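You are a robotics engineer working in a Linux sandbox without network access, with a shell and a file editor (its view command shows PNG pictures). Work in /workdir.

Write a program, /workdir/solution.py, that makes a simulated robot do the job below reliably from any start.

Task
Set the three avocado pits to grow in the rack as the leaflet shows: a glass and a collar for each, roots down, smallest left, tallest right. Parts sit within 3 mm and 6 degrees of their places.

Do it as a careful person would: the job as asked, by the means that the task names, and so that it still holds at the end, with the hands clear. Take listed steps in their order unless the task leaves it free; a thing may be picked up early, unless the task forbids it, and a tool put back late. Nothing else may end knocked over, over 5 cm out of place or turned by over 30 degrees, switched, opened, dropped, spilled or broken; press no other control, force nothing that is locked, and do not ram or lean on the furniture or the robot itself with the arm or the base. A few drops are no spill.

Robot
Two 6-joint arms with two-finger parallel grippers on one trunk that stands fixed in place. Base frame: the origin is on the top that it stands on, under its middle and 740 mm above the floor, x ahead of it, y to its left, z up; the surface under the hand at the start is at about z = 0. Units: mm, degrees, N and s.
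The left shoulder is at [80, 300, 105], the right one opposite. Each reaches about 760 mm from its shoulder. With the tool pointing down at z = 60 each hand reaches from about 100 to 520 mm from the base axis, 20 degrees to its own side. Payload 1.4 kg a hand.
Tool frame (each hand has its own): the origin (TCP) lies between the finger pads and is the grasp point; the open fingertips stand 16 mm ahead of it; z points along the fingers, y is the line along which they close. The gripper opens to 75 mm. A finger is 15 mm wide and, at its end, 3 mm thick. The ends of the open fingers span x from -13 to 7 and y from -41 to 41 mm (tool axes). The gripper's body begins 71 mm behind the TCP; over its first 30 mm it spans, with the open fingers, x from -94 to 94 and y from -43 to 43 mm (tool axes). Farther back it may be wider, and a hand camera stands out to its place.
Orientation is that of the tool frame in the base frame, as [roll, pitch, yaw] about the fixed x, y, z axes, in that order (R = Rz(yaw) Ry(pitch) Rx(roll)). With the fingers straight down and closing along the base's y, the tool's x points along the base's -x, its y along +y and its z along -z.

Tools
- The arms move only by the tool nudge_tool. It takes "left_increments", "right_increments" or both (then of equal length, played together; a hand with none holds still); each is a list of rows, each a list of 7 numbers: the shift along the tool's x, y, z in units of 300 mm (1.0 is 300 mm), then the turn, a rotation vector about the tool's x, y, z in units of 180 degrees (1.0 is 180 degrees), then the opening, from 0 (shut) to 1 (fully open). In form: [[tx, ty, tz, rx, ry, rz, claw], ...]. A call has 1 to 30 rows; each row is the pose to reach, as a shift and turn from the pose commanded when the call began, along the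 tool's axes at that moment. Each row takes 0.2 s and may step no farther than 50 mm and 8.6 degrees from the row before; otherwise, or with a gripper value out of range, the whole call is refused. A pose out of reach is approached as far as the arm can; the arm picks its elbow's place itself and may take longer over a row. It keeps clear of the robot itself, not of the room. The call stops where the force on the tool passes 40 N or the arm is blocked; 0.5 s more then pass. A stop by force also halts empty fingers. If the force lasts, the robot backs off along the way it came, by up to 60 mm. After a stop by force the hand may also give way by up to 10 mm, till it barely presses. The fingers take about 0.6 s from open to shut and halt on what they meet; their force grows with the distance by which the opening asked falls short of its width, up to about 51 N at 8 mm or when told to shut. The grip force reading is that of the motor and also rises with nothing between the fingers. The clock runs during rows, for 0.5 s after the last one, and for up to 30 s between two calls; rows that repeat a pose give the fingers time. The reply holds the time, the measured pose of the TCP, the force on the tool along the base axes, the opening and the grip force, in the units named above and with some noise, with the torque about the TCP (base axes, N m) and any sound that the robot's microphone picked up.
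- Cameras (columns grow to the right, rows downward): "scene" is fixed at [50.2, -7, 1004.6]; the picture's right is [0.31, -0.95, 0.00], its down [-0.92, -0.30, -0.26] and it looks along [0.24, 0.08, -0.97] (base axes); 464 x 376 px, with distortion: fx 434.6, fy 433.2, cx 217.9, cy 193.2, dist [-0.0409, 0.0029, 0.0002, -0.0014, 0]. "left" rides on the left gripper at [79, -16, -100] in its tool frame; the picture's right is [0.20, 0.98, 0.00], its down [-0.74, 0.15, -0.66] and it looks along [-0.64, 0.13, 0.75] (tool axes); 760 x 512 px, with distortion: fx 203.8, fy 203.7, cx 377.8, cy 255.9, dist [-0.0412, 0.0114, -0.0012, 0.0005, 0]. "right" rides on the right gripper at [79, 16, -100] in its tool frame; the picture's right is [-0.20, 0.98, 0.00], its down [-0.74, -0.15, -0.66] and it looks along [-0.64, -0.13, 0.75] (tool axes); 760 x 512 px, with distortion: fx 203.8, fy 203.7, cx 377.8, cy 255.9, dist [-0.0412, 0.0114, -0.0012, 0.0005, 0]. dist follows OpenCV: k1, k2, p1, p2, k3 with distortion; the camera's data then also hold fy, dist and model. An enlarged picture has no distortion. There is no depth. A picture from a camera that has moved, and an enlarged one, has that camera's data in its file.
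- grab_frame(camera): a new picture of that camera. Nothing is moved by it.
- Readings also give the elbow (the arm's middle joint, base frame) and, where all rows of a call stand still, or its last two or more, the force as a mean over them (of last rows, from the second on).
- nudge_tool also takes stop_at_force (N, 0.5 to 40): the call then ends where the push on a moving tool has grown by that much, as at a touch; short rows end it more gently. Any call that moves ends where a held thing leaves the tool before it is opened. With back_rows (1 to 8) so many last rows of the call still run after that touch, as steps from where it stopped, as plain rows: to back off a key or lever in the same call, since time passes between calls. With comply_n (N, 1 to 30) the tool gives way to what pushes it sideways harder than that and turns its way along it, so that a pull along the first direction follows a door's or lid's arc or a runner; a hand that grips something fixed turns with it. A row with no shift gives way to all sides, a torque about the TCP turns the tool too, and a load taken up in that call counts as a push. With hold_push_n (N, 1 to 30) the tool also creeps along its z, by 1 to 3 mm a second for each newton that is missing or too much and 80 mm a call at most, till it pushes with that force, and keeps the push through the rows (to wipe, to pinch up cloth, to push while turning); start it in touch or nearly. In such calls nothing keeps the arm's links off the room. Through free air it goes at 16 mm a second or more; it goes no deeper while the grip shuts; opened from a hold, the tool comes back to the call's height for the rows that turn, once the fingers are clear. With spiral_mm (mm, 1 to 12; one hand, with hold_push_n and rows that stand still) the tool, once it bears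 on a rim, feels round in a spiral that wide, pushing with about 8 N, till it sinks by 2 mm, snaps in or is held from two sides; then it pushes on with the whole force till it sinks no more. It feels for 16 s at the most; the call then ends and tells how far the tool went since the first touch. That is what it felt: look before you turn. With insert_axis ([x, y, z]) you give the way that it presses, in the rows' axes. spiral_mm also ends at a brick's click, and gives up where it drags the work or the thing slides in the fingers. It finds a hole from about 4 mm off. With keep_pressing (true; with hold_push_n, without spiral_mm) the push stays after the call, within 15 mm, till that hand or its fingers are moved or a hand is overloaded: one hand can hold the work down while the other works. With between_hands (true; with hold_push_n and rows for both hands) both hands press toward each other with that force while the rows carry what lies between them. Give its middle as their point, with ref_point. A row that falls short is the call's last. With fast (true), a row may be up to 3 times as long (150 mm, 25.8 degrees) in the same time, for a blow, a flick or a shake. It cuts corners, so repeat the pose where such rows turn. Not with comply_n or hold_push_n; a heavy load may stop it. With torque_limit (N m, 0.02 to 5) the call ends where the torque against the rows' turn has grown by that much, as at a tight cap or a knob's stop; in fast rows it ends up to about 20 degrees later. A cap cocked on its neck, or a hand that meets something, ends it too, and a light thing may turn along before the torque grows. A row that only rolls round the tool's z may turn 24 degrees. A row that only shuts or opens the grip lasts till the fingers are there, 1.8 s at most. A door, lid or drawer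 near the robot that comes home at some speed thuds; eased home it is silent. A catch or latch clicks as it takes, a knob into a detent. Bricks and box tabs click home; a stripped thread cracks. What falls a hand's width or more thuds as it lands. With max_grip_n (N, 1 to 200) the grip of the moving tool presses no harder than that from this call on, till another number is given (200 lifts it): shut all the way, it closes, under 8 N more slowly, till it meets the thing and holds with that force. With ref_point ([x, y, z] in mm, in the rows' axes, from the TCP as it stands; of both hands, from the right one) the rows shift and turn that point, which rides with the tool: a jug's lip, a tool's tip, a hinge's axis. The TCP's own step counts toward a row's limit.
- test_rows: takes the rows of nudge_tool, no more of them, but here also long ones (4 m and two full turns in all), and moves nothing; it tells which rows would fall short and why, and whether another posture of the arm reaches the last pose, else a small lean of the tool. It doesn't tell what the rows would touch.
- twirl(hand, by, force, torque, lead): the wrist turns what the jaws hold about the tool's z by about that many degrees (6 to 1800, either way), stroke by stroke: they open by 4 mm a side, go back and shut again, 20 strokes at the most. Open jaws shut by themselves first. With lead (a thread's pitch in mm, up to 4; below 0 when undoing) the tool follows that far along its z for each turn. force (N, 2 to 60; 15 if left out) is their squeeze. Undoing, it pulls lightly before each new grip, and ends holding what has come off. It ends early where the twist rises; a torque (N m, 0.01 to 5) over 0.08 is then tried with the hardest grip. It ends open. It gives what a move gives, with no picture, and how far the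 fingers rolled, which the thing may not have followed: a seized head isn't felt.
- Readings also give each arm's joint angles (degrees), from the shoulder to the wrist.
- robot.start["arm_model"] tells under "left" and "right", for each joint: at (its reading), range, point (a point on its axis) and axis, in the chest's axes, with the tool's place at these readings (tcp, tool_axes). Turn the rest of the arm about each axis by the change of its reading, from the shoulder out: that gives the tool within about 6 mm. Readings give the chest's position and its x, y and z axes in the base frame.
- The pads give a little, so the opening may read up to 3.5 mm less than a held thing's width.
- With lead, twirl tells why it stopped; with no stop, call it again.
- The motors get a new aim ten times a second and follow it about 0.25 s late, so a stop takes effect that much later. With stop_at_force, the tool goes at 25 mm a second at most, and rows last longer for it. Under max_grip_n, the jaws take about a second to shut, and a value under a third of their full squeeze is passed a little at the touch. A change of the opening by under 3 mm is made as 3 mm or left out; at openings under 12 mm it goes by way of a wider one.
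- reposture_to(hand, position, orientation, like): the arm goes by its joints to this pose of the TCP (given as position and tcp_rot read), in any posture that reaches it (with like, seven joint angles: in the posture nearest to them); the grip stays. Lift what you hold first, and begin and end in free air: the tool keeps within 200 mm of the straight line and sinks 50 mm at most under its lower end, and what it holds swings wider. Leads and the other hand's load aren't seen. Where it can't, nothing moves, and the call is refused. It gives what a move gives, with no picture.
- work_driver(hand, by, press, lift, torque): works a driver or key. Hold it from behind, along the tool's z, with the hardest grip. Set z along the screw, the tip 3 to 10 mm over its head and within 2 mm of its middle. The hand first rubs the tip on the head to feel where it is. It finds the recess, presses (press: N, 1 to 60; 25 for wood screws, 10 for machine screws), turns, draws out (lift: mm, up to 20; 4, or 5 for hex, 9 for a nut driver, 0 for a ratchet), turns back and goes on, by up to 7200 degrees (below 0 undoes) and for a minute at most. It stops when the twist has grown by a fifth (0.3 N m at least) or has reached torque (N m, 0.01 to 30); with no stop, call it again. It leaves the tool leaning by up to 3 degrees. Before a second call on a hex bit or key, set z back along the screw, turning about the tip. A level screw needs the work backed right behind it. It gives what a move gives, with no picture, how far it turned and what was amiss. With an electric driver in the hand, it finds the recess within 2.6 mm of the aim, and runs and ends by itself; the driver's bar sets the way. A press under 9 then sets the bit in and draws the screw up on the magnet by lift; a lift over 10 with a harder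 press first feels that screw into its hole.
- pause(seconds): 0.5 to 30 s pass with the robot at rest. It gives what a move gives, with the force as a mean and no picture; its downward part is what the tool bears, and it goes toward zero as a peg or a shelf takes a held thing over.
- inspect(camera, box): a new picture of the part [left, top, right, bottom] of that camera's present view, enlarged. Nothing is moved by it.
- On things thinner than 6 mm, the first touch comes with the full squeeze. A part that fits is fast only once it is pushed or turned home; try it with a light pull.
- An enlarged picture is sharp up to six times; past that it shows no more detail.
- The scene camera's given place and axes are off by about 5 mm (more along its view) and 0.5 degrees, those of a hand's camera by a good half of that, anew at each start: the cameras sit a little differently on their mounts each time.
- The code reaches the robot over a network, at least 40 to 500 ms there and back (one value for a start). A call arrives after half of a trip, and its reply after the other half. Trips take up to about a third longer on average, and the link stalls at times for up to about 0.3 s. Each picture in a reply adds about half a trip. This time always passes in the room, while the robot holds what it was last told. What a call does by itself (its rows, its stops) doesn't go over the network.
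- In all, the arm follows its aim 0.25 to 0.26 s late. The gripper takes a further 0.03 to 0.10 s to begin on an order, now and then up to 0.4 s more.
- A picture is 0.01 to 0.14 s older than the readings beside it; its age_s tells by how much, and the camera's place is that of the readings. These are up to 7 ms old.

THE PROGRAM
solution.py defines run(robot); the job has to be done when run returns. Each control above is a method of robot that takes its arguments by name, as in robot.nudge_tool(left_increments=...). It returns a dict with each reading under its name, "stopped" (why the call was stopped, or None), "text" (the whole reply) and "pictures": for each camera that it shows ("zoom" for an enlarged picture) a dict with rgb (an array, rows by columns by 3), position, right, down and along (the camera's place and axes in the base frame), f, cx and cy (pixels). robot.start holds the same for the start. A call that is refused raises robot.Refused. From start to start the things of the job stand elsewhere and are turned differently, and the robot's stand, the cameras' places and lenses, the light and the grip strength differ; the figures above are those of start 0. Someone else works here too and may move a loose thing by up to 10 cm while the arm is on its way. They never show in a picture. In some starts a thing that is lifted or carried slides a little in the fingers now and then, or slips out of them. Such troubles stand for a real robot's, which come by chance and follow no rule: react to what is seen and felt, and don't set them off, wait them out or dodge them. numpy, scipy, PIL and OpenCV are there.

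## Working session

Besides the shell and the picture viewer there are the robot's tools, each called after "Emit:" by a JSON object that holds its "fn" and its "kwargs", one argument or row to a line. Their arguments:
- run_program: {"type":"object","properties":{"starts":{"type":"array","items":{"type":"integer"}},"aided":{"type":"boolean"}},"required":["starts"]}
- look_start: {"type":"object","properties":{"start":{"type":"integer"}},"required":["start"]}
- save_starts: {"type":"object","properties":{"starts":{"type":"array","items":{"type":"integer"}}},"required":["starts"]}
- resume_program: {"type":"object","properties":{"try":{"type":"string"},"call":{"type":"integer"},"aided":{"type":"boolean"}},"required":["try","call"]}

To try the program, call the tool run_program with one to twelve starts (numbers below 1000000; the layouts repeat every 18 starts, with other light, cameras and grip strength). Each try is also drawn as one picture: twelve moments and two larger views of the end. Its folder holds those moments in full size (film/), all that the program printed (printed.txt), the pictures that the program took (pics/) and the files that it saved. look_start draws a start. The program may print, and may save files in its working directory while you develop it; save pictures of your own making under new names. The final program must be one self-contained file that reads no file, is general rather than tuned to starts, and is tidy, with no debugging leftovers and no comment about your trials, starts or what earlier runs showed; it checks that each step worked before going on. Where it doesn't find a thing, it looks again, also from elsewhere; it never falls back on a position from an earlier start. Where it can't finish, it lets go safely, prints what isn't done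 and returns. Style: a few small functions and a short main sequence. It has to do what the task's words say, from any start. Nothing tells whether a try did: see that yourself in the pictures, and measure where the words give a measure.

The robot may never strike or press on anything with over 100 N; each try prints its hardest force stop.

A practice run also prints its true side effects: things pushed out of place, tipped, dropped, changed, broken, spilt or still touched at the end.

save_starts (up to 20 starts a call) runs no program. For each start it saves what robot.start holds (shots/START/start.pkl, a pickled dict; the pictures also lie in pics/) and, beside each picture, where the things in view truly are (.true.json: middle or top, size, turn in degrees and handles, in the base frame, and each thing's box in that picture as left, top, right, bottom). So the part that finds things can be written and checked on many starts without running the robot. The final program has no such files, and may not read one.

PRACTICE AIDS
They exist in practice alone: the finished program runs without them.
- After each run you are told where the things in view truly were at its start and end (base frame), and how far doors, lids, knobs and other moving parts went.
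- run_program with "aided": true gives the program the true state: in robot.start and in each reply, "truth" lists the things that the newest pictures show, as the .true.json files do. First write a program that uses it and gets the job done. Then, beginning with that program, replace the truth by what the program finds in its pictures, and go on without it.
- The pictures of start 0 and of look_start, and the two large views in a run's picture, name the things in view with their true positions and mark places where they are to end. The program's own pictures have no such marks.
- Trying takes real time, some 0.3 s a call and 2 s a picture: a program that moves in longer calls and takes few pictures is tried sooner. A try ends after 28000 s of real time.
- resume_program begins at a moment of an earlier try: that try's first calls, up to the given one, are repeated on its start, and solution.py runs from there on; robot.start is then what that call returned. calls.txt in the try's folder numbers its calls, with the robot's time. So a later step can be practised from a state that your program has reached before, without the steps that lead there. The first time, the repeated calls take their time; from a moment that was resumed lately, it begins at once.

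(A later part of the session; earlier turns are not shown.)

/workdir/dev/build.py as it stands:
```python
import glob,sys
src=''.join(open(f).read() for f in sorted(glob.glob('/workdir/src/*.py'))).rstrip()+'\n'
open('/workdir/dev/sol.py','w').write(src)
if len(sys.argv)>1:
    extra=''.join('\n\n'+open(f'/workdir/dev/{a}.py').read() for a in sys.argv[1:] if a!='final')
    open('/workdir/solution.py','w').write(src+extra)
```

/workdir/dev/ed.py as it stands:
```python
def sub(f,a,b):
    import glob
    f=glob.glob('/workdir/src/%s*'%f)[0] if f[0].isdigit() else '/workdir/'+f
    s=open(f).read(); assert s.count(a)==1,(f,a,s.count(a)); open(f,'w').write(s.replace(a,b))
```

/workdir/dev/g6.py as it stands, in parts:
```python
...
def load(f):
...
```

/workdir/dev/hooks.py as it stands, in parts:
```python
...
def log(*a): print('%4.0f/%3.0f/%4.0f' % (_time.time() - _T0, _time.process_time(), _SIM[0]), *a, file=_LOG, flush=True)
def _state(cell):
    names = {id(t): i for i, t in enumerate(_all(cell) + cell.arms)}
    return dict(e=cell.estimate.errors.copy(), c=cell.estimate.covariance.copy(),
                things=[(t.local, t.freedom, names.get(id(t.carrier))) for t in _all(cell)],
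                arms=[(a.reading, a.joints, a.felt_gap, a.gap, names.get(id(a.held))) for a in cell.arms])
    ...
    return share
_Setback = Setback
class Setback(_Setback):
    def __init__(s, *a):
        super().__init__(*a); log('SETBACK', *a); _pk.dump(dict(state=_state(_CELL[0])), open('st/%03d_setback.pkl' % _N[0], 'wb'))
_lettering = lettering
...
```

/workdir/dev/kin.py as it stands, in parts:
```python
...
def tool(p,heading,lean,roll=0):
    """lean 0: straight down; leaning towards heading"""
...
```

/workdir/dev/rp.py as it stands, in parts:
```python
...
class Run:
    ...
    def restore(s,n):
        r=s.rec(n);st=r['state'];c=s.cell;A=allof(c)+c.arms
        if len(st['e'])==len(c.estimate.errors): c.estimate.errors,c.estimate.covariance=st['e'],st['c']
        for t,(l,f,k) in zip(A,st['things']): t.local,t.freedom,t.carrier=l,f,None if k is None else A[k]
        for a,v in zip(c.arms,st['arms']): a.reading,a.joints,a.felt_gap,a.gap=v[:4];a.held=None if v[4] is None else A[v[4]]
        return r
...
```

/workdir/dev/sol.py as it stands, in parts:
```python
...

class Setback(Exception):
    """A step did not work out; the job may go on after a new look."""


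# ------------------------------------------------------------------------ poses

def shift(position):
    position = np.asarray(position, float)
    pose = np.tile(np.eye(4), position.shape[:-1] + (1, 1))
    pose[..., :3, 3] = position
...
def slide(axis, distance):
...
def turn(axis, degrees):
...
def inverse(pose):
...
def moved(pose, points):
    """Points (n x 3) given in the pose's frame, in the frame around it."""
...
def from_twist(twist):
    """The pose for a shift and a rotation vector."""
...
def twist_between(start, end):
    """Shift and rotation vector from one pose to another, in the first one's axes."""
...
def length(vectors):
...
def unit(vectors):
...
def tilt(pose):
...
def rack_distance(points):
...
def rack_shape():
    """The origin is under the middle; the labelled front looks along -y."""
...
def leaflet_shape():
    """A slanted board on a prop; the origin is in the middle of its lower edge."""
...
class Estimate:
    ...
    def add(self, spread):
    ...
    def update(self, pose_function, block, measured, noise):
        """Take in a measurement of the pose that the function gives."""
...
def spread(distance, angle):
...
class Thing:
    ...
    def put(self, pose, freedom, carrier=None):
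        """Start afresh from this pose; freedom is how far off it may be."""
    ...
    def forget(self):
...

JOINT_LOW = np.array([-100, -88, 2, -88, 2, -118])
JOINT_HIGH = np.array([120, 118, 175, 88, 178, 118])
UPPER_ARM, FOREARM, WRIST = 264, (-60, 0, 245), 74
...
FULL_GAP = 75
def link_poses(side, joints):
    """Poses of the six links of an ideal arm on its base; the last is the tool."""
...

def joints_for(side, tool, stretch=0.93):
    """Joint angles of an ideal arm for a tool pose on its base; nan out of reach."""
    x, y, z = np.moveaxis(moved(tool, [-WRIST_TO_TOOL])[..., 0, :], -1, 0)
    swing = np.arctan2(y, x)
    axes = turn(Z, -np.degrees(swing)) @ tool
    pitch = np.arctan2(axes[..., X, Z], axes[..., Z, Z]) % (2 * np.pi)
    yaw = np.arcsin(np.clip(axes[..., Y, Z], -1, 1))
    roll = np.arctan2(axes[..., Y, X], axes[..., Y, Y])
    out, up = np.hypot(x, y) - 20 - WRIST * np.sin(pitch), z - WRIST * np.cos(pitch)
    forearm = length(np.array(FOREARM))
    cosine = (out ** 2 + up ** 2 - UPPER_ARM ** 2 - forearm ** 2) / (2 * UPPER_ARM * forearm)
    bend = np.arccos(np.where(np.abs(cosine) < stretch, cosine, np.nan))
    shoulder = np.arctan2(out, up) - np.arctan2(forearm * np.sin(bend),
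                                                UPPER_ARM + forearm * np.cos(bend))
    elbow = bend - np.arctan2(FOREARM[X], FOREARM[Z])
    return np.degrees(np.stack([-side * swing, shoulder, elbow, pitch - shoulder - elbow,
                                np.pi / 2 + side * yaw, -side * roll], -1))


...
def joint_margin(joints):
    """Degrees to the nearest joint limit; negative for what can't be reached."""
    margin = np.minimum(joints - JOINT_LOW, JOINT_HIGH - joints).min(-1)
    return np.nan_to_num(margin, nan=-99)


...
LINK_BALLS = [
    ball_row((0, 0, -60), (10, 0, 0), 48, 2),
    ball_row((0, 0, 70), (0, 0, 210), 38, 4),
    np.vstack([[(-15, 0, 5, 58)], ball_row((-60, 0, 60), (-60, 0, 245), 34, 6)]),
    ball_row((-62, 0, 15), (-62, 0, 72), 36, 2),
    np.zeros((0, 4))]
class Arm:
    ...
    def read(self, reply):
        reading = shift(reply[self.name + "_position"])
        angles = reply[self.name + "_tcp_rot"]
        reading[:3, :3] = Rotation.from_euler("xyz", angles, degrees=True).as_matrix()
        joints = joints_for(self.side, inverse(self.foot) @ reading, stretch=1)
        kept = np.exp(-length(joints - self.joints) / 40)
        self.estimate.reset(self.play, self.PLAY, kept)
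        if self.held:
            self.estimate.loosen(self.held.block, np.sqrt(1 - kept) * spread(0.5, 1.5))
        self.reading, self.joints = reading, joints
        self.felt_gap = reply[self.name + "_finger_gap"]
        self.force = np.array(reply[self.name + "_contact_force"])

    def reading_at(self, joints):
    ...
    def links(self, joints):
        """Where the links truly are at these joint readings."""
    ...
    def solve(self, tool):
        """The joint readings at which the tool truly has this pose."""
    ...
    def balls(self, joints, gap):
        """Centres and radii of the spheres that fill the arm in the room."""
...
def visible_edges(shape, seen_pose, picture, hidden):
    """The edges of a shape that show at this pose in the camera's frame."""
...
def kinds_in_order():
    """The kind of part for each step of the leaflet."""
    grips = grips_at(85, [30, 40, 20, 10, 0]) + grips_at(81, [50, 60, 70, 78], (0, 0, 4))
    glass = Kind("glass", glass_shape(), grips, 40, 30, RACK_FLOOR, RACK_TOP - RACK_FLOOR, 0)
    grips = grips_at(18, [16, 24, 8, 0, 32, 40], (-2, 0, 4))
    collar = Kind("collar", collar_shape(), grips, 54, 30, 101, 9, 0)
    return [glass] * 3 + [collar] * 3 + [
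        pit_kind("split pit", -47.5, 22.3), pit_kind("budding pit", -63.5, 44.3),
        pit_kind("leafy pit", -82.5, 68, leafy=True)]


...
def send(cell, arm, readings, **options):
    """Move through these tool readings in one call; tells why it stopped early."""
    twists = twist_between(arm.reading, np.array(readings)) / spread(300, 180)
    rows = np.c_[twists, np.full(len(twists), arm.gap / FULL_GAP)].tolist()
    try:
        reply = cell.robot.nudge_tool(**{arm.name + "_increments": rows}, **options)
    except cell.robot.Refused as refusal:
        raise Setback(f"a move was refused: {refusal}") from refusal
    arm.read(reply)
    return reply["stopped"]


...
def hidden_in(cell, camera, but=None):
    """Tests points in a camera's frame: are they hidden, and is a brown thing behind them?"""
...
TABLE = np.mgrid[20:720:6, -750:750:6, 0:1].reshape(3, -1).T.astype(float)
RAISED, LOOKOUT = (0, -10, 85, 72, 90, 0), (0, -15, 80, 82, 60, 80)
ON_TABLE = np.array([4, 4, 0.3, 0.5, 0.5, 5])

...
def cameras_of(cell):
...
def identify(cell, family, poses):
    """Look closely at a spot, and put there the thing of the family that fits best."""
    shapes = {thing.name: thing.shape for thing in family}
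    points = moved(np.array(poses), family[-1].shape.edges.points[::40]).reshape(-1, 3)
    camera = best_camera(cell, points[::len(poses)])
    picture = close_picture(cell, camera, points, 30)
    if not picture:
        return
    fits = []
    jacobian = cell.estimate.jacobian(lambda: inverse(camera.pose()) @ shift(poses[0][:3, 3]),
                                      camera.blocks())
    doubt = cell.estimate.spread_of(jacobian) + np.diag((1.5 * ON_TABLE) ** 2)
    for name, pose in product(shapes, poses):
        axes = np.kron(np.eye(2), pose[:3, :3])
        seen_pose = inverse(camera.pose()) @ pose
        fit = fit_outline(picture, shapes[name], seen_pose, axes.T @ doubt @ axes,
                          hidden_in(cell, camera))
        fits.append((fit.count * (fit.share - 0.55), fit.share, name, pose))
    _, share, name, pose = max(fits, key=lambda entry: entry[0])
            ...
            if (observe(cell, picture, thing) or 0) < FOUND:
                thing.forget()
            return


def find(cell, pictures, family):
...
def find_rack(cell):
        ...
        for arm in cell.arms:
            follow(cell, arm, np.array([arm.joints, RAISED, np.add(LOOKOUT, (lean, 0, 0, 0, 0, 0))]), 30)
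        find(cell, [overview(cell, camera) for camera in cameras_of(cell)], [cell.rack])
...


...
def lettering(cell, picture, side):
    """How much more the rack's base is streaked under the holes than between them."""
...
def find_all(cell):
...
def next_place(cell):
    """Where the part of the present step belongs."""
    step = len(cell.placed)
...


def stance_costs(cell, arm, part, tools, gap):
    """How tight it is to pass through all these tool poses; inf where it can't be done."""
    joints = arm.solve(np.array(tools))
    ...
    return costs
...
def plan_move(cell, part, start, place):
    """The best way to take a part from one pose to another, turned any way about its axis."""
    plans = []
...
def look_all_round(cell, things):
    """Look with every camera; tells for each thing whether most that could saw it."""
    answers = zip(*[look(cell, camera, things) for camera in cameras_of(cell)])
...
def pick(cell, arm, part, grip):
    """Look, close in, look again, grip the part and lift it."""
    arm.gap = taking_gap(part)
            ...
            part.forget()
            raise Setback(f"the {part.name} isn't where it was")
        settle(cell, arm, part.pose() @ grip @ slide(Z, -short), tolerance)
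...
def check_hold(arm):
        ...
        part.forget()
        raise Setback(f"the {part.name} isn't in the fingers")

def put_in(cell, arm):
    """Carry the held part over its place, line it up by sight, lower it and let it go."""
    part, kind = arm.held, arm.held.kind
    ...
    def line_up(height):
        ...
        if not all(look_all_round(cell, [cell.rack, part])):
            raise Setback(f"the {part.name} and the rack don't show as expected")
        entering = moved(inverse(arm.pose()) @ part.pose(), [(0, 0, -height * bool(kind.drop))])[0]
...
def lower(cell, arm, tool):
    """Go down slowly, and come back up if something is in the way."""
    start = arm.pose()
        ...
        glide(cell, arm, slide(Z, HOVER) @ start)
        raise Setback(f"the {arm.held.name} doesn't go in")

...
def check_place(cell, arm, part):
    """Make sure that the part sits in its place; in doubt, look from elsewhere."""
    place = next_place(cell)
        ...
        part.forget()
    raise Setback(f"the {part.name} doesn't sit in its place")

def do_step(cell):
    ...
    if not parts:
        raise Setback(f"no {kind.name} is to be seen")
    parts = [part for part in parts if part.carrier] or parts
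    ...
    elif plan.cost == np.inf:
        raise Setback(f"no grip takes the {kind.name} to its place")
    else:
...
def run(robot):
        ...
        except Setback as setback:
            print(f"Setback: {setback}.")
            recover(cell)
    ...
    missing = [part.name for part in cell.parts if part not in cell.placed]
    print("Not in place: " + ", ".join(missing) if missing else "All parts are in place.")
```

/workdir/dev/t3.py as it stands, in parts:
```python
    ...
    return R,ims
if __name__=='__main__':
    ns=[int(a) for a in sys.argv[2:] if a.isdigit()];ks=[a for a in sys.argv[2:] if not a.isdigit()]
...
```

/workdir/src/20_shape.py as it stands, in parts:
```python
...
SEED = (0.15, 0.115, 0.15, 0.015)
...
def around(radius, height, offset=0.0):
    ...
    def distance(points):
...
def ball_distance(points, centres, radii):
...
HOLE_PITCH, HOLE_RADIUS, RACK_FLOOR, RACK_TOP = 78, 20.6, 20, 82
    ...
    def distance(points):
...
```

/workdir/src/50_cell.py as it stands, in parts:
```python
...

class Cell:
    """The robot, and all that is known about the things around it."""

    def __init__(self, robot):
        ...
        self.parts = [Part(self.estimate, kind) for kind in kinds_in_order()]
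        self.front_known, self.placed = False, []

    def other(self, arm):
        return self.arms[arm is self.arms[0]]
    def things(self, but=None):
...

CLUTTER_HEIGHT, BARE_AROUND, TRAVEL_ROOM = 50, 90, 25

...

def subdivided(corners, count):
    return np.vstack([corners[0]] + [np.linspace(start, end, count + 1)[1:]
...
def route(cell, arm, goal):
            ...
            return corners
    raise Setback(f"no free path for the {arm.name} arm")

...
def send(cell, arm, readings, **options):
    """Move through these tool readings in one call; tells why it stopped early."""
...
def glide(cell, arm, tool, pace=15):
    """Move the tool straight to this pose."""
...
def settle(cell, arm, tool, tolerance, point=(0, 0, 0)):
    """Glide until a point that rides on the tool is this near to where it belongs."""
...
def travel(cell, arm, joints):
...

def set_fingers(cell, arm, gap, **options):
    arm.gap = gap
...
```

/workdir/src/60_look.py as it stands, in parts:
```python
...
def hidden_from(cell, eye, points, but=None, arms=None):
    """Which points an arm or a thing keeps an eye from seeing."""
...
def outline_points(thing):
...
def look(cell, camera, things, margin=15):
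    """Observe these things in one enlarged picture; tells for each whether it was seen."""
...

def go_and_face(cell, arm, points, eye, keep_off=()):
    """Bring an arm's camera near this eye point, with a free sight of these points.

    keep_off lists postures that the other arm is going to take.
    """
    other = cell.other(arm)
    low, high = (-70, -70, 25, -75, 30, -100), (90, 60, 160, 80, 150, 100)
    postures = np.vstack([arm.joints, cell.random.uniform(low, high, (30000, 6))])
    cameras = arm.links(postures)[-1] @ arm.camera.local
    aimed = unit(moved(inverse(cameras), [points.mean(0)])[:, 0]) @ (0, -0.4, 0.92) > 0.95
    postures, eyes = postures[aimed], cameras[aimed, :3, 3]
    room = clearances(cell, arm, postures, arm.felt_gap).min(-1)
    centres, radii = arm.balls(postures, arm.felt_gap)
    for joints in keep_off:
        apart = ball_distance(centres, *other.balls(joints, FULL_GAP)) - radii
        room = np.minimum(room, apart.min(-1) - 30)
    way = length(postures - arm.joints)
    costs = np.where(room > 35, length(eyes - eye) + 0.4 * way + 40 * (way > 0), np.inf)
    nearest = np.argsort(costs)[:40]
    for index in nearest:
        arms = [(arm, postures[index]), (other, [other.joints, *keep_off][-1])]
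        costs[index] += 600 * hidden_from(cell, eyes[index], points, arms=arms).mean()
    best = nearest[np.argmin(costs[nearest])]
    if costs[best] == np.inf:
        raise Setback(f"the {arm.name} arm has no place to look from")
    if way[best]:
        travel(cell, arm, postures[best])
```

```bash
cd /workdir/dev && python3 - <<'E'
from ed import sub
sub('30','JOINT_LOW = np.array([-100, -88, 2, -88, 2, -118])\nJOINT_HIGH = np.array([120, 118, 175, 88, 178, 118])','JOINT_LOW = np.array([-100, -88, 30, -88, 8, -118])\nJOINT_HIGH = np.array([120, 118, 172, 88, 172, 118])')
sub('30','def joints_for(side, tool, stretch=0.93):','def joints_for(side, tool):')
sub('30','np.abs(cosine) < stretch','np.abs(cosine) < 1')
sub('30',', stretch=1)',')')
sub('30','''    """Degrees to the nearest joint limit; negative for what can't be reached."""
    margin = np.minimum(joints - JOINT_LOW, JOINT_HIGH - joints).min(-1)
    return np.nan_to_num(margin, nan=-99)''','''    """Degrees to a joint limit, or till the wrist is over the shoulder; negative beyond."""
    margin = np.minimum(joints - JOINT_LOW, JOINT_HIGH - joints).min(-1)
    wrist_ahead = link_poses(0, joints)[4][..., X, 3]
    return np.nan_to_num(np.minimum(margin, (wrist_ahead - 50) / 3), nan=-99)''')
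sub('50','''        self.front_known, self.placed = False, []
''','''        self.front_known, self.placed = False, []
        self.extent = np.full(len(BEARINGS), -1000.0)
''')
sub('50','''class Cell:
    """The robot, and all that is known about the things around it."""
''','''BEARINGS = around(1, 0)[::3]


class Cell:
    """The robot, and all that is known about the things around it.

    The extent tells, for each bearing, how far out the job's things have been seen.
    """
''')
s=open('../src/50_cell.py').read()
a=s.index('CLUTTER_HEIGHT, BARE');b=s.index('def subdivided')
s=s[:a]+'''CLUTTER_HEIGHT, BARE_AROUND, OPEN_AROUND, TRAVEL_ROOM = 50, 45, 180, 25
RAISED, PARKED = np.array([(0, -10, 85, 72, 90, 0), (0, -15, 80, 82, 60, 80)])


def trunk_distance(points):
    return length(points[..., :2]) - np.where(points[..., Z] < 130, 55, 30)


def unknown_distance(cell, points):
    """Distance to what may be around the job's area: low clutter, and walls farther off."""
    out = points @ BEARINGS.T
    clutter = np.maximum(points[..., Z] - CLUTTER_HEIGHT, BARE_AROUND + (cell.extent - out).min(-1))
    spanned = np.max([cell.extent] + [BEARINGS @ arm.foot[:3, 3] for arm in cell.arms], 0)
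    return np.minimum(clutter, OPEN_AROUND + (spanned - out)[..., ::4].min(-1))


def room_around(cell, points, but=None):
    """Free distance around each point; a part that hasn't been found may stand anywhere."""
    covered = 0 if all(part.known for part in cell.parts) else 90
    return np.min([points[..., Z] - covered, trunk_distance(points), unknown_distance(cell, points)]
                  + [thing.distance(points) for thing in cell.things(but)], 0)


def clearances(cell, arm, joints, gap, part=None):
    """Room around each sphere of the arm and its load, at these joint readings.

    With a part given, it is the room for handling that part with the other arm parked.
    """
    centres, radii = arm.balls(joints, gap)
    upper, hand = len(np.vstack(LINK_BALLS[:2])), len(np.vstack(LINK_BALLS))
    if arm.held and not part:
        pose = arm.links(joints)[-1] @ inverse(arm.pose()) @ arm.held.pose()
        centres = np.concatenate([centres, moved(pose, arm.held.shape.balls[:, :3])], -2)
        radii = np.r_[radii, arm.held.shape.balls[:, 3]]
    other = cell.other(arm)
    apart = ball_distance(centres, *other.balls(PARKED if part else other.joints, FULL_GAP))
    room = np.minimum(room_around(cell, centres, part or arm.held), apart - 15)
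    own = ball_distance(centres[..., hand:, :], centres[..., :upper, :], radii[:upper])
    room[..., hand:] = np.minimum(room[..., hand:], own)
    return (room - radii)[..., len(LINK_BALLS[0]):]


'''+s[b:]
s=s.replace('''def set_fingers(''','''def park(cell, arm):
    if length(arm.joints - PARKED) > 5:
        travel(cell, arm, PARKED)


def set_fingers(''')
open('../src/50_cell.py','w').write(s)

s=open('../src/60_look.py').read()
a=s.index('def go_and_face')
s=s[:a]+'''def go_and_face(cell, arm, points, eye, keep_off=()):
    """Bring an arm's camera near this eye point if it can, with a free sight of these points.

    keep_off lists postures that the other arm is going to take.
    """
    other = cell.other(arm)
    low, high = (-70, -50, 35, -75, 30, -100), (90, 60, 160, 80, 150, 100)
    postures = np.vstack([arm.joints, cell.random.uniform(low, high, (30000, 6))])
    cameras = arm.links(postures)[-1] @ arm.camera.local
    aimed = unit(moved(inverse(cameras), [points.mean(0)])[:, 0]) @ (0, -0.4, 0.92) > 0.95
    postures, eyes = postures[aimed], cameras[aimed, :3, 3]
    room = clearances(cell, arm, postures, arm.felt_gap).min(-1)
    centres, radii = arm.balls(postures, arm.felt_gap)
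    for joints in keep_off:
        apart = ball_distance(centres, *other.balls(joints, FULL_GAP)) - radii
        room = np.fmin(room, apart.min(-1) - 20)
    way = length(postures - arm.joints)
    costs = length(eyes - eye) + 0.4 * way + 40 * (way > 0)
    free = np.flatnonzero((room > 35) & (joint_margin(postures) > 5))
    nearest = sorted(free, key=costs.item)[:40]
    for index in nearest:
        arms = [(arm, postures[index]), (other, other.joints)]
        costs[index] += 600 * hidden_from(cell, eyes[index], points, arms=arms).mean()
    for index in sorted(nearest, key=costs.item)[:4]:
        with suppress(Blocked):
            if way[index]:
                travel(cell, arm, postures[index])
            return


'''
open('../src/60_look.py','w').write(s)
sub('00','''

class Setback(Exception):
    """A step did not work out; the job may go on after a new look."""
''','''

class Setback(Exception):
    """A step did not work out; the job may go on after a new look."""


class Blocked(Setback):
    """There is no free way for a move, and nothing has moved."""
''')
sub('50','raise Setback(f"no free path','raise Blocked(f"no free path')
sub('70','''RAISED, LOOKOUT = (0, -10, 85, 72, 90, 0), (0, -15, 80, 82, 60, 80)\n''','')
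sub('70','np.add(LOOKOUT, (lean, 0, 0, 0, 0, 0))','PARKED + (lean, 0, 0, 0, 0, 0)')
sub('70','''                thing.forget()
            return''','''                thing.forget()
            else:
                cell.extent = np.maximum(cell.extent, (outline_points(thing) @ BEARINGS.T).max(0))
            return''')
E
cat > ../src/80_job.py <<'E'
# --------------------------------------------------------------- choosing grips

AZIMUTHS = turn(Z, np.arange(0, 360, 10))
STANDOFF, HOVER, LIFT = 65, 30, 60

# grip: the tool pose in the part's frame. end: the pose that the part is brought to.
Plan = namedtuple("Plan", "cost arm part grip end")


def next_place(cell):
    """Where the part of the present step belongs."""
    step = len(cell.placed)
    return cell.rack.pose() @ shift((HOLE_PITCH * (step % 3 - 1), 0, cell.parts[step].kind.seat))


def stance_costs(cell, arm, part, tools, gap):
    """How tight it is to pass through all these tool poses; inf where it can't be done."""
    joints = arm.solve(np.array(tools))
    margin = joint_margin(joints).min(0)
    able, costs = margin > 2, np.full(margin.shape, np.inf)
    room = clearances(cell, arm, joints[:, able], gap, part).min(0)
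    tightness = np.exp(-room / 10).sum(-1) + 40 / margin[able]
    costs[able] = np.where(room.min(-1) > 0, tightness, np.inf)
    return costs


def taking_gap(part):
    return min(part.kind.width + 22, FULL_GAP)


def leaving_gap(part):
    return part.kind.width + 14


def backed_off(tool):
    return slide(Z, 15) @ tool @ slide(Z, -55)


def picking_costs(cell, arm, part, tools):
    passed = [tools @ slide(Z, -short) for short in (0, STANDOFF / 2, STANDOFF)]
    return stance_costs(cell, arm, part, passed + [slide(Z, LIFT) @ tools], taking_gap(part))


def placing_costs(cell, arm, part, tools):
    passed = [slide(Z, height) @ tools for height in (part.kind.drop + 1, part.kind.depth + HOVER)]
    return stance_costs(cell, arm, part, passed + [backed_off(tools)], leaving_gap(part))


def cheapest(plans):
    return min(plans, key=lambda plan: plan.cost)


def plan_move(cell, part, start, end):
    """The best way to take a part from one pose to another, turned any way about its axis."""
    plans = []
    for arm in cell.arms:
        grips = AZIMUTHS[:, None] @ part.kind.grips
        picking = picking_costs(cell, arm, part, start @ grips)
        placing = placing_costs(cell, arm, part, end @ grips)
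        costs = picking.min(0) + placing.min(0) + 0.7 * np.arange(len(part.kind.grips))
        best = np.argmin(costs)
        plans.append(Plan(costs[best], arm, part, grips[np.argmin(picking[:, best]), best], end))
    return cheapest(plans)


def free_rests(cell, part):
    """Poses, in random order, in which a part can be left clear of the other things."""
    within = (TABLE @ BEARINGS.T < cell.extent - 25).all(1)
    rests = part.shape.rests if part.shape.colour == SEED else part.shape.rests[:1]
    for spot in cell.random.permutation(TABLE[within]):
        pose = shift(spot) @ cell.random.choice(rests)
        centres = moved(pose, part.shape.balls[:, :3])
        if all(thing.distance(centres).min() > 45 for thing in cell.things(part)):
            yield pose


def plan_step(cell):
    """How to bring a part to the next place or, failing that, to where it can be retaken."""
    kind, place = cell.parts[len(cell.placed)].kind, next_place(cell)
    parts = [part for part in cell.parts
             if part.kind is kind and part.known and part not in cell.placed]
    if not parts:
        raise Setback(f"no {kind.name} is to be seen")
    parts = [part for part in parts if part.carrier] or parts
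    plan = cheapest(plan_move(cell, part, part.pose(), place) for part in parts)
    if plan.cost < np.inf:
        return plan
    for part in parts:
        for rest in islice(free_rests(cell, part), 40):
            plan = plan_move(cell, part, part.pose(), rest)
            if plan.cost < np.inf and plan_move(cell, part, rest, place).cost < np.inf:
                return plan
    raise Setback(f"no grip takes the {kind.name} to its place")


# ---------------------------------------------------------- picking and placing

IN_HAND = np.array([2, 1, 2, 3, 4, 3])


def look_all_round(cell, things):
    """Look with every camera; tells for each thing whether most that could saw it."""
    answers = zip(*[look(cell, camera, things) for camera in cameras_of(cell)])
    return [seen.count(True) >= max(1, seen.count(False)) for seen in answers]


def pick(cell, arm, part, grip):
    """Look, close in, look again, grip the part and lift it."""
    park(cell, cell.other(arm))
    arm.gap = taking_gap(part)
    travel(cell, arm, arm.solve(part.pose() @ grip @ slide(Z, -STANDOFF)))
    for short, tolerance in ((35, 3), (6, 1.5)):
        if not look(cell, arm.camera, [part])[0]:
            part.forget()
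            raise Setback(f"the {part.name} isn't where it was")
        settle(cell, arm, part.pose() @ grip @ slide(Z, -short), tolerance)
    settle(cell, arm, part.pose() @ grip, 1.2)
    set_fingers(cell, arm, 0, max_grip_n=part.kind.force)
    way_up = LIFT * np.eye(3)[Z]
    if part.carrier is cell.rack:
        way_up = (part.kind.depth + HOVER) * part.pose()[:3, Z]
    in_hand = inverse(arm.pose()) @ part.pose()
    part.put(arm.pose() @ slide(Y, -(in_hand @ grip)[Y, 3]) @ in_hand, IN_HAND, arm)
    arm.held = part
    check_hold(arm)
    glide(cell, arm, shift(way_up) @ arm.pose())
    look_all_round(cell, [part])


def check_hold(arm):
    part = arm.held
    if abs(arm.felt_gap - part.kind.width + 1) > 6:
        arm.held = None
        part.forget()
        raise Setback(f"the {part.name} isn't in the fingers")


def tool_for(arm, pose, height=0):
    """The tool pose that brings the held part so high over this pose."""
    return slide(Z, height) @ pose @ inverse(arm.held.pose()) @ arm.pose()


def carry_over(cell, arm, pose):
    """Carry the held part over a pose; tells how it is turned about its axis there."""
    costs = placing_costs(cell, arm, arm.held, tool_for(arm, pose @ AZIMUTHS, 2))
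    if costs.min() == np.inf:
        raise Blocked(f"the {arm.held.name} can't be placed as it is held")
    azimuth = AZIMUTHS[np.argmin(costs)]
    travel(cell, arm, arm.solve(tool_for(arm, pose @ azimuth, arm.held.kind.depth + HOVER)))
    return azimuth


def watch_from_side(cell, arm, seated):
    """Bring the other arm's camera to where it sees across the fingers that place a part."""
    other, part = cell.other(arm), arm.held
    points = moved(next_place(cell) @ slide(Z, part.kind.depth), part.shape.balls[:, :3])
    across = unit(seated[:3, Y] * (1, 1, 0))
    across *= np.sign(across @ (other.foot - seated)[:3, 3])
    eye = points.mean(0) + 280 * across + (0, 0, 120)
    go_and_face(cell, other, points, eye, arm.solve(np.array([seated, backed_off(seated)])))


def put_in(cell, arm):
    """Carry the held part over its place, line it up by sight, lower it and let it go."""
    part, kind = arm.held, arm.held.kind
    azimuth = carry_over(cell, arm, next_place(cell))

    def tool_at(height):
        return tool_for(arm, next_place(cell) @ azimuth, height)

    def line_up(height):
        check_hold(arm)
        if not all(look_all_round(cell, [cell.rack, part])):
            raise Setback(f"the {part.name} and the rack don't show as expected")
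        entering = moved(inverse(arm.pose()) @ part.pose(), [(0, 0, -height * bool(kind.drop))])[0]
        settle(cell, arm, tool_at(height), 0.7 if kind.drop else 0.5, entering)

    watch_from_side(cell, arm, tool_at(0))
    line_up(kind.depth + 7)
    line_up(kind.depth + 3)
    if kind.drop:
        lower(cell, arm, tool_at(kind.drop + 5))
        line_up(kind.drop + 2)
        settle(cell, arm, tool_at(kind.drop), 0.8)
    else:
        lower(cell, arm, tool_at(-2))
    let_go(cell, arm, next_place(cell), spread(1, 3), cell.rack)


def put_down(cell, arm, rest):
    """Leave the held part on the table."""
    rest = rest @ carry_over(cell, arm, rest)
    look_all_round(cell, [arm.held])
    lower(cell, arm, tool_for(arm, rest, -1))
    let_go(cell, arm, rest, ON_TABLE)


def lower(cell, arm, tool):
    """Go down slowly, and come back up if something is in the way."""
    start = arm.pose()
    way = twist_between(start, tool)
    parts = np.linspace(0, 1, min(int(length(way) / 4), 28) + 2)[1:]
    line = start @ from_twist(np.outer(parts, way))
    send(cell, arm, arm.reading_at(arm.solve(line)), stop_at_force=18)
    check_hold(arm)
    if arm.pose()[Z, 3] - tool[Z, 3] > 7:
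        glide(cell, arm, slide(Z, HOVER) @ start)
        raise Setback(f"the {arm.held.name} doesn't go in")


def let_go(cell, arm, pose, freedom, carrier=None):
    part, arm.held = arm.held, None
    part.put(pose, freedom, carrier)
    set_fingers(cell, arm, leaving_gap(part))
    glide(cell, arm, backed_off(arm.pose()))


def check_place(cell, arm, part):
    """Make sure that the part sits in its place; in doubt, look from elsewhere."""
    place = next_place(cell)
    points = moved(place, part.shape.balls[:, :3]) + (0, 0, 30)
    for looker in (None, arm, cell.other(arm)):
        if looker:
            towards = unit((looker.foot - place)[:3, 3] * (1, 1, 0))
            go_and_face(cell, looker, points, points.mean(0) + 200 * towards + (0, 0, 80))
        seen = look_all_round(cell, [cell.rack, part])[1]
        error = inverse(next_place(cell)) @ part.pose()
        if seen and length(error[:3, 3]) < 2.3 and tilt(error) < 4.5:
            return
    if not seen:
        part.forget()
    raise Setback(f"the {part.name} doesn't sit in its place")


# ---------------------------------------------------------------------- the job

def do_step(cell):
    _, arm, part, grip, end = plan_step(cell)
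    pick(cell, arm, part, grip)
    if cell.rack.distance(end[:3, 3][None]) > 60 or end[Z, 3] < 19:
        put_down(cell, arm, end)
    else:
        put_in(cell, arm)
        check_place(cell, arm, part)
        cell.placed.append(part)


def empty_hand(cell, arm):
    """Leave what the hand holds on the table, open it and raise it."""
    if arm.held:
        check_hold(arm)
        for rest in islice(free_rests(cell, arm.held), 200):
            with suppress(Blocked):
                put_down(cell, arm, rest)
                break
    if not arm.held and not arm.gap:
        set_fingers(cell, arm, FULL_GAP)
    for _ in range(int((165 - arm.pose()[Z, 3]) / 30)):
        glide(cell, arm, slide(Z, 30) @ arm.pose())


def withdraw(cell):
    """Leave both hands empty and parked, as far as that can be done."""
    for _, action, arm in product(range(2), (empty_hand, park), cell.arms):
        with suppress(Setback):
            action(cell, arm)


def run(robot):
    cell = Cell(robot)
    for _ in range(8):
        try:
            find_all(cell)
            while len(cell.placed) < len(cell.parts):
                do_step(cell)
            break
        except Setback as setback:
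            print(f"Setback: {setback}.")
        finally:
            withdraw(cell)
    missing = [part.name for part in cell.parts if part not in cell.placed]
    print("Not in place: " + ", ".join(missing) if missing else "All parts are in place.")
E
python3 - <<'E'
from ed import sub
sub('80','''# grip: the tool pose in the part's frame. end: the pose that the part is brought to.
Plan = namedtuple("Plan", "cost arm part grip end")''','''# grip: the tool pose in the part's frame. rest: where it is put down on its way, if it is.
Plan = namedtuple("Plan", "cost arm part grip rest", defaults=[None])''')
sub('80','best], end))','best]))')
sub('80','''< np.inf:
                return plan
''','''< np.inf:
                return plan._replace(rest=rest)
''')
sub('80','''grip, end = plan_step(cell)''','''grip, rest = plan_step(cell)''')
sub('80','''    if cell.rack.distance(end[:3, 3][None]) > 60 or end[Z, 3] < 19:
        put_down(cell, arm, end)''','''    if rest is not None:
        put_down(cell, arm, rest)''')
sub('dev/hooks.py','''_Setback = Setback
class Setback(_Setback):
    def __init__(s, *a):
        super().__init__(*a); log('SETBACK', *a); _pk.dump(dict(state=_state(_CELL[0])), open('st/%03d_setback.pkl' % _N[0], 'wb'))''','''def _sb(s, *a):
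    Exception.__init__(s, *a); log('SETBACK #%d' % _N[0], *a); _pk.dump(dict(state=_state(_CELL[0])), open('st/%03d_setback.pkl' % _N[0], 'wb'))
Setback.__init__ = _sb''')
sub('dev/hooks.py',"c=cell.estimate.covariance.copy(),","c=cell.estimate.covariance.astype(np.float32), extent=cell.extent, placed=[cell.parts.index(p) for p in cell.placed],")
sub('dev/rp.py',"st['e'],st['c']","st['e'],st['c'].astype(float)\n        if 'extent' in st: c.extent,c.placed=st['extent'],[c.parts[i] for i in st['placed']]")
E
cat aided.py; python3 -c "
import json;print(json.load(open('/workdir/shots/1/pics/000_scene.true.json'))['things'][8])"; grep -n "pit" c5.py | head
```

```text
def run(robot):
    cell = Cell(robot)
    import json
    lay = min(range(18), key=lambda s: length(np.subtract(_pk.load(open(f'/workdir/shots/{s}/start.pkl', 'rb'))['pictures']['scene']['position'], robot.start['pictures']['scene']['position'])))
    ts = {(t['name'], tuple(t['centre'])): t for t in robot.start['truth']}.values()
    for t in ts:
        if 'rack' in t['name']: cell.rack.put(shift(t['centre'][:2] + [0]) @ turn(Z, t['yaw']), level_spread(.4, .4)); cell.rack.freedom = level_spread(4, 2)
        for p in cell.parts:
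            if not p.known and p.name.split()[0] in t['name']:
                k = p.name.split()[0]
                if 'avoc' in t['name']:
                    yaw = dict(leafy=-101.4, budding=-58.2, split=-86.7)[k]; off = dict(leafy=-6.7, budding=9.6, split=12.6)[k]
                    p.put(shift(t['centre'][:2] + [17.5]) @ turn(Z, yaw) @ turn(Y, 90) @ slide(Z, off), np.array([4, 4, .5, 2, 2, 6]))
                else: p.put(shift(t['centre'][:2] + [0]), np.array([4, 4, .2, .2, .2, 0]))
                break
    cell.leaflet.put(shift([480, 0, 0]) @ turn(Z, -90), spread(0, 0))
    try:
        look(cell, cell.scene, [cell.rack], 40)
        pts = outline_points(cell.rack)[::8]
        for arm in cell.arms:
            follow(cell, arm, np.array([arm.joints, arm.joints + (0, -35, 10, -10, 0, 0)]), 30)
        for arm in cell.arms:
            for eye in [(330, 150, 330), (150, 130, 200), (250, 330, 420)]:
                go_and_face(cell, arm, pts, np.array(eye) * (1, arm.side, 1))
                look(cell, arm.camera, [cell.rack], 60)
        for step, part in enumerate(cell.parts):
            log('STEP', step, part.name)
            do_step(cell, part, step)
    except Exception:
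        log(_tb.format_exc())
{'name': 'budding avocado pit', 'centre': [244.0, -427.0, 17.0], 'size': [35.0, 36.0, 108.0], 'yaw': 21.0, 'tilt': 90, 'foot_top_z': [0.0, 35.0], 'box': [335, 197, 358, 214]}
```

```bash
cd /workdir/dev && cat > mock.py <<'E'
"""Kinematic mock with oracle vision: mock.py LAYOUTS [move] [v]"""
import sys,pickle,json,time,os,glob,io,contextlib
import sol
from sol import *
np.set_printoptions(precision=0,suppress=True,linewidth=170)
def truth(s,rng):
    ts={(t['name'],tuple(t['centre'])):t for f in glob.glob(f'/workdir/shots/{s}/pics/*.true.json') for t in json.load(open(f))['things']}.values()
    W=[]
    for t in ts:
        n,c=t['name'],t['centre']
        if 'rack' in n: W.append(['rack',shift(c[:2]+[0])@turn(Z,t['yaw'])])
        elif n=='pit nursery leaflet': W.append(['leaflet',shift(c[:2]+[0])@turn(Z,t['yaw'])@slide(Y,-76)])
        elif n=='tall glass' or n=='pit collar': W.append([n.split()[1],shift(c[:2]+[0])])
        elif 'avoc' in n:
            k=n.split()[0];W.append([k+' pit',shift(c[:2]+[17.7])@turn(Z,rng.uniform(-125,-55))@turn(Y,90)@slide(Z,dict(leafy=-6.7,budding=9.6,split=12.6)[k])])
    rack=[w[1] for w in W if w[0]=='rack'][0]
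    for n,k in [('leaflet',1),('glass',3),('collar',3),('split pit',1),('budding pit',1),('leafy pit',1)]:
        while sum(w[0]==n for w in W)<k:
            if n=='leaflet': W.append([n,shift([520,rack[1,3]+50,0])@turn(Z,-90)]);continue
            p=np.array([rng.uniform(130,420),rack[1,3]+rng.uniform(150,300)*(-1 if 'pit' in n else 1),17.7*('pit' in n)])
            if min(length(w[1][:3,3]-p) for w in W)>90 and rack_distance(moved(inverse(rack),[p]))[0]>50: W.append([n,shift(p)@(turn(Z,-90)@turn(Y,90) if 'pit' in n else np.eye(4))])
    return W
def mock(s,seed=0,move=False,v=False):
    rng=np.random.default_rng(seed*18+s);W=truth(s,rng);st=pickle.load(open(f'/workdir/shots/{s}/start.pkl','rb'));C=[];ev=[]
    shapes={k.name:k.shape for k in kinds_in_order()};shapes.update(rack=rack_shape(),leaflet=leaflet_shape())
    if move:
        for w in W:
            for _ in range(100*(w[0] not in('leaflet','rack'))):
                a=rng.uniform(0,6.3);P=shift(rng.uniform(40,100)*np.array([np.cos(a),np.sin(a),0]))@w[1];P[:3,:3]=turn(Z,rng.uniform(-40,40))[:3,:3]@P[:3,:3]
                b=shapes[w[0]].balls;c=moved(P,b[:,:3])
                if all((shapes[o[0]].distance(moved(inverse(o[1]),c))-b[:,3]).min()>22 for o in W if o is not w) and P[0,3]>110 and min(length(P[:2,3]-(60,y)) for y in(300,-300))>130: w[1]=P;break
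    class R:
        start=st;n=0;pics=0;rows=0;Refused=ValueError;r={k:v for k,v in st.items() if k.startswith(('left','right'))};worst=(99,)
        def nudge_tool(s,**k):
            R.n+=1;h='left' if 'left_increments' in k else 'right';rows=np.array(k[h+'_increments']);assert len(rows)<=30;R.rows+=len(rows);arm=C[0].arms[h=='right']
            T=shift(s.r[h+'_position']);T[:3,:3]=Rotation.from_euler('xyz',s.r[h+'_tcp_rot'],degrees=True).as_matrix()
            P=from_twist(np.vstack([np.zeros(6),rows[:,:6]*spread(300,180)]));d=twist_between(P[:-1],P[1:]);assert length(d[:,:3]).max()<50 and length(d[:,3:]).max()<8.6
            q=joints_for(arm.side,inverse(arm.foot)@T@P)
            if R.n>2 and joint_margin(q).min()<-1.5: ev.append('LIMIT%.0f'%joint_margin(q).min())
            if all(p.known for p in C[0].parts):
                near=min(C[0].parts,key=lambda p:p.distance((T@P)[:,:3,3]).min());cs,rs=arm.balls(q,max(arm.gap,36));o=C[0].other(arm)
                room=np.min([cs[...,Z],ball_distance(cs,*o.balls(o.joints,75))]+[t.distance(cs) for t in C[0].things(near)],0)-rs
                R.worst=min(R.worst,(round(room[:,2:].min()),sys._getframe(4).f_code.co_name,len(C[0].placed)))
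            T=T@P[-1];s.r[h+'_position']=T[:3,3];s.r[h+'_tcp_rot']=Rotation.from_matrix(T[:3,:3]).as_euler('xyz',degrees=True)
            if rows[-1,6]: s.r[h+'_finger_gap']=rows[-1,6]*75
            elif 'max_grip_n' in k: s.r[h+'_finger_gap']-=22
            return dict(s.r,stopped=None)
        def grab_frame(s,camera): R.pics+=1;return st
        def inspect(s,camera,box): R.pics+=1;return {'pictures':{'zoom':st['pictures'][camera]}}
    def observe(cell,pic,th):
        n=len(visible_edges(th.shape,inverse(pic.pose)@th.pose(),pic,hidden_in(cell,pic.camera,th)).points)
        if v: print('   ',pic.camera.name[0],th.name,n,'d %.0f'%length((pic.pose-th.pose())[:3,3]),file=sys.stderr)
        return 1 if n>=25 else None
    def find(cell,pictures,family):
        for th in family+[cell.leaflet]:
            for w in W:
                if not th.known and w[0]==th.name and not any(length((t.pose()-w[1])[:3,3])<5 for t in cell.things()) and len(w)==2:
                    th.put(w[1],ON_TABLE)
                    if th is not cell.leaflet: cell.extent=np.maximum(cell.extent,(outline_points(th)@BEARINGS.T).max(0))
    def mk(r): C.append(Cell(r));return C[0]
    def pk(cell,arm,part,grip):
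        ev.append('%s%s%.0f'%(arm.name[0].upper(),part.name[0],np.degrees(np.arctan2(-grip[2,0],-grip[2,2]))));w=min(W,key=lambda w:length((w[1]-part.pose())[:3,3]));pick(cell,arm,part,grip);w.append(1)
    def pd(*a): put_down(*a);ev.append('DOWN')
    def sb(s,*a): Exception.__init__(s,*a);ev.append('<%s>'%a[0])
    Setback.__init__=sb
    sol.observe,sol.find,sol.Cell,sol.pick,sol.put_down=observe,find,mk,pk,pd
    sol.likely_poses=lambda c,p,sh:[[c.leaflet.pose()]];sol.lettering=lambda c,p,side:(lettering(c,p,side),5 if side<0 else 1)[1]
    t=time.time()
    with contextlib.redirect_stdout(io.StringIO()): run(R())
    ev2=[e for i,e in enumerate(ev) if e[0]!='<' or e not in ev[:i]]
    print(s,'OK' if len(C[0].placed)==9 else 'FAIL%d'%len(C[0].placed),'%dc %dp %dr %.0fs'%(R.n,R.pics,R.rows,time.time()-t),*R.worst,' '.join(ev2),flush=True)
    return C[0]
if __name__=='__main__':
    for s in eval(sys.argv[1]): mock(s%18,s//18,'move' in sys.argv,'v' in sys.argv)
E
python3 build.py; export OMP_NUM_THREADS=1 OPENBLAS_NUM_THREADS=1; python3 mock.py 'range(9)' > /tmp/m1 2>&1 & python3 mock.py 'range(9,18)' > /tmp/m2 2>&1; wait; cat /tmp/m1 /tmp/m2
```

```text
0 FAIL7 107c 113p 863r 55s -2 do_step 3 Lg40 Lg40 Lg40 Lc24 Lc24 Lc24 Rs75 <no grip takes the budding pit to its place>
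1 OK 158c 165p 1309r 21s -2 do_step 3 Rg40 Rg40 Lg40 Rc24 Rc24 Rc40 Rs75 Rb90 DOWN Lb82 Rl90 DOWN Ll75
2 FAIL7 109c 112p 897r 56s -2 do_step 3 Lg40 Lg40 Lg40 Rc24 Lc24 Lc24 Rs75 <no grip takes the budding pit to its place>
3 OK 152c 157p 1291r 22s -4 let_go 8 Lg40 Rg40 Rg30 Rc24 Rc24 Lc40 Rs82 Rb82 Rl90 DOWN Rl60
/workdir/dev/sol.py:872: UserWarning: Gimbal lock detected. Setting third angle to zero since it is not possible to uniquely determine all angles.
  stopped = send(cell, arm, readings[part])
/workdir/dev/sol.py:1434: UserWarning: Gimbal lock detected. Setting third angle to zero since it is not possible to uniquely determine all angles.
  send(cell, arm, arm.reading_at(arm.solve(line)), stop_at_force=18)
/workdir/dev/sol.py:906: UserWarning: Gimbal lock detected. Setting third angle to zero since it is not possible to uniquely determine all angles.
  send(cell, arm, [arm.reading] * 5, **options)
4 OK 141c 149p 1157r 17s -2 do_step 3 Lg40 Lg40 Lg40 Lc24 Lc24 Rc24 Rs82 Rb82 Rl90
5 OK 190c 181p 1681r 32s -2 do_step 3 Rg40 Rg40 Lg60 <no free path for the left arm> DOWN Rg30 Rc24 Rc24 Rc24 Rs75 Rb90 DOWN Rb75 Rl90 DOWN Ll90 <the leafy pit can't be placed as it is held> DOWN Ll82
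6 OK 143c 147p 1197r 18s -2 do_step 3 Rg40 Lg40 Lg40 Rc40 Lc24 Lc24 Rs90 Rb90 Rl82
7 OK 166c 164p 1468r 28s -2 do_step 3 <a side of the rack isn't to be seen> Rg40 Rg40 Rg40 Rc24 Rc24 Rc24 Rs82 Rb90 DOWN Rb75 Rl90 DOWN Rl67
8 OK 144c 147p 1245r 16s -2 do_step 3 Lg40 Lg40 Lg40 Lc24 Lc24 Lc16 Rs82 Rb82 Rl82
9 OK 141c 148p 1195r 21s -2 do_step 3 Lg40 Lg40 Lg40 Lc24 Rc24 Lc24 Rs75 Rb82 Rl82
/workdir/dev/sol.py:872: UserWarning: Gimbal lock detected. Setting third angle to zero since it is not possible to uniquely determine all angles.
  stopped = send(cell, arm, readings[part])
/workdir/dev/sol.py:1434: UserWarning: Gimbal lock detected. Setting third angle to zero since it is not possible to uniquely determine all angles.
  send(cell, arm, arm.reading_at(arm.solve(line)), stop_at_force=18)
/workdir/dev/sol.py:906: UserWarning: Gimbal lock detected. Setting third angle to zero since it is not possible to uniquely determine all angles.
  send(cell, arm, [arm.reading] * 5, **options)
10 OK 149c 155p 1273r 19s -2 do_step 3 Lg40 Lg40 Lg40 Lc24 Lc24 Lc24 Rs90 Lb90 DOWN Rb75 Rl82
11 FAIL6 90c 95p 689r 65s -2 do_step 3 Lg40 Lg40 Lg40 Lc24 Lc16 Lc16 <no grip takes the split pit to its place>
12 OK 142c 147p 1191r 19s -2 do_step 3 Lg40 Lg40 Lg40 Lc24 Lc24 Lc16 Rs67 Rb82 Rl82
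13 OK 140c 148p 1183r 18s -2 do_step 3 Lg40 Lg40 Lg40 Lc24 Lc24 Rc40 Rs82 Rb82 Rl82
14 FAIL7 107c 114p 861r 55s -2 do_step 3 Lg40 Lg40 Lg40 Lc24 Rc24 Lc24 Rs90 <no grip takes the budding pit to its place>
15 OK 154c 157p 1242r 32s -2 do_step 3 Rg40 Lg40 Lg40 Rc24 Lc24 <no free path for the right arm> Rc24 DOWN Rc24 Rs75 Rb82 Rl82
16 FAIL7 111c 111p 907r 59s -2 do_step 3 Lg40 Lg30 Lg40 Lc24 Lc24 Lc24 Rs82 <no grip takes the budding pit to its place>
17 FAIL7 106c 114p 934r 54s -2 do_step 3 Lg40 Lg40 Lg40 Lc24 Rc24 Rc24 Rs75 <no grip takes the budding pit to its place>
```

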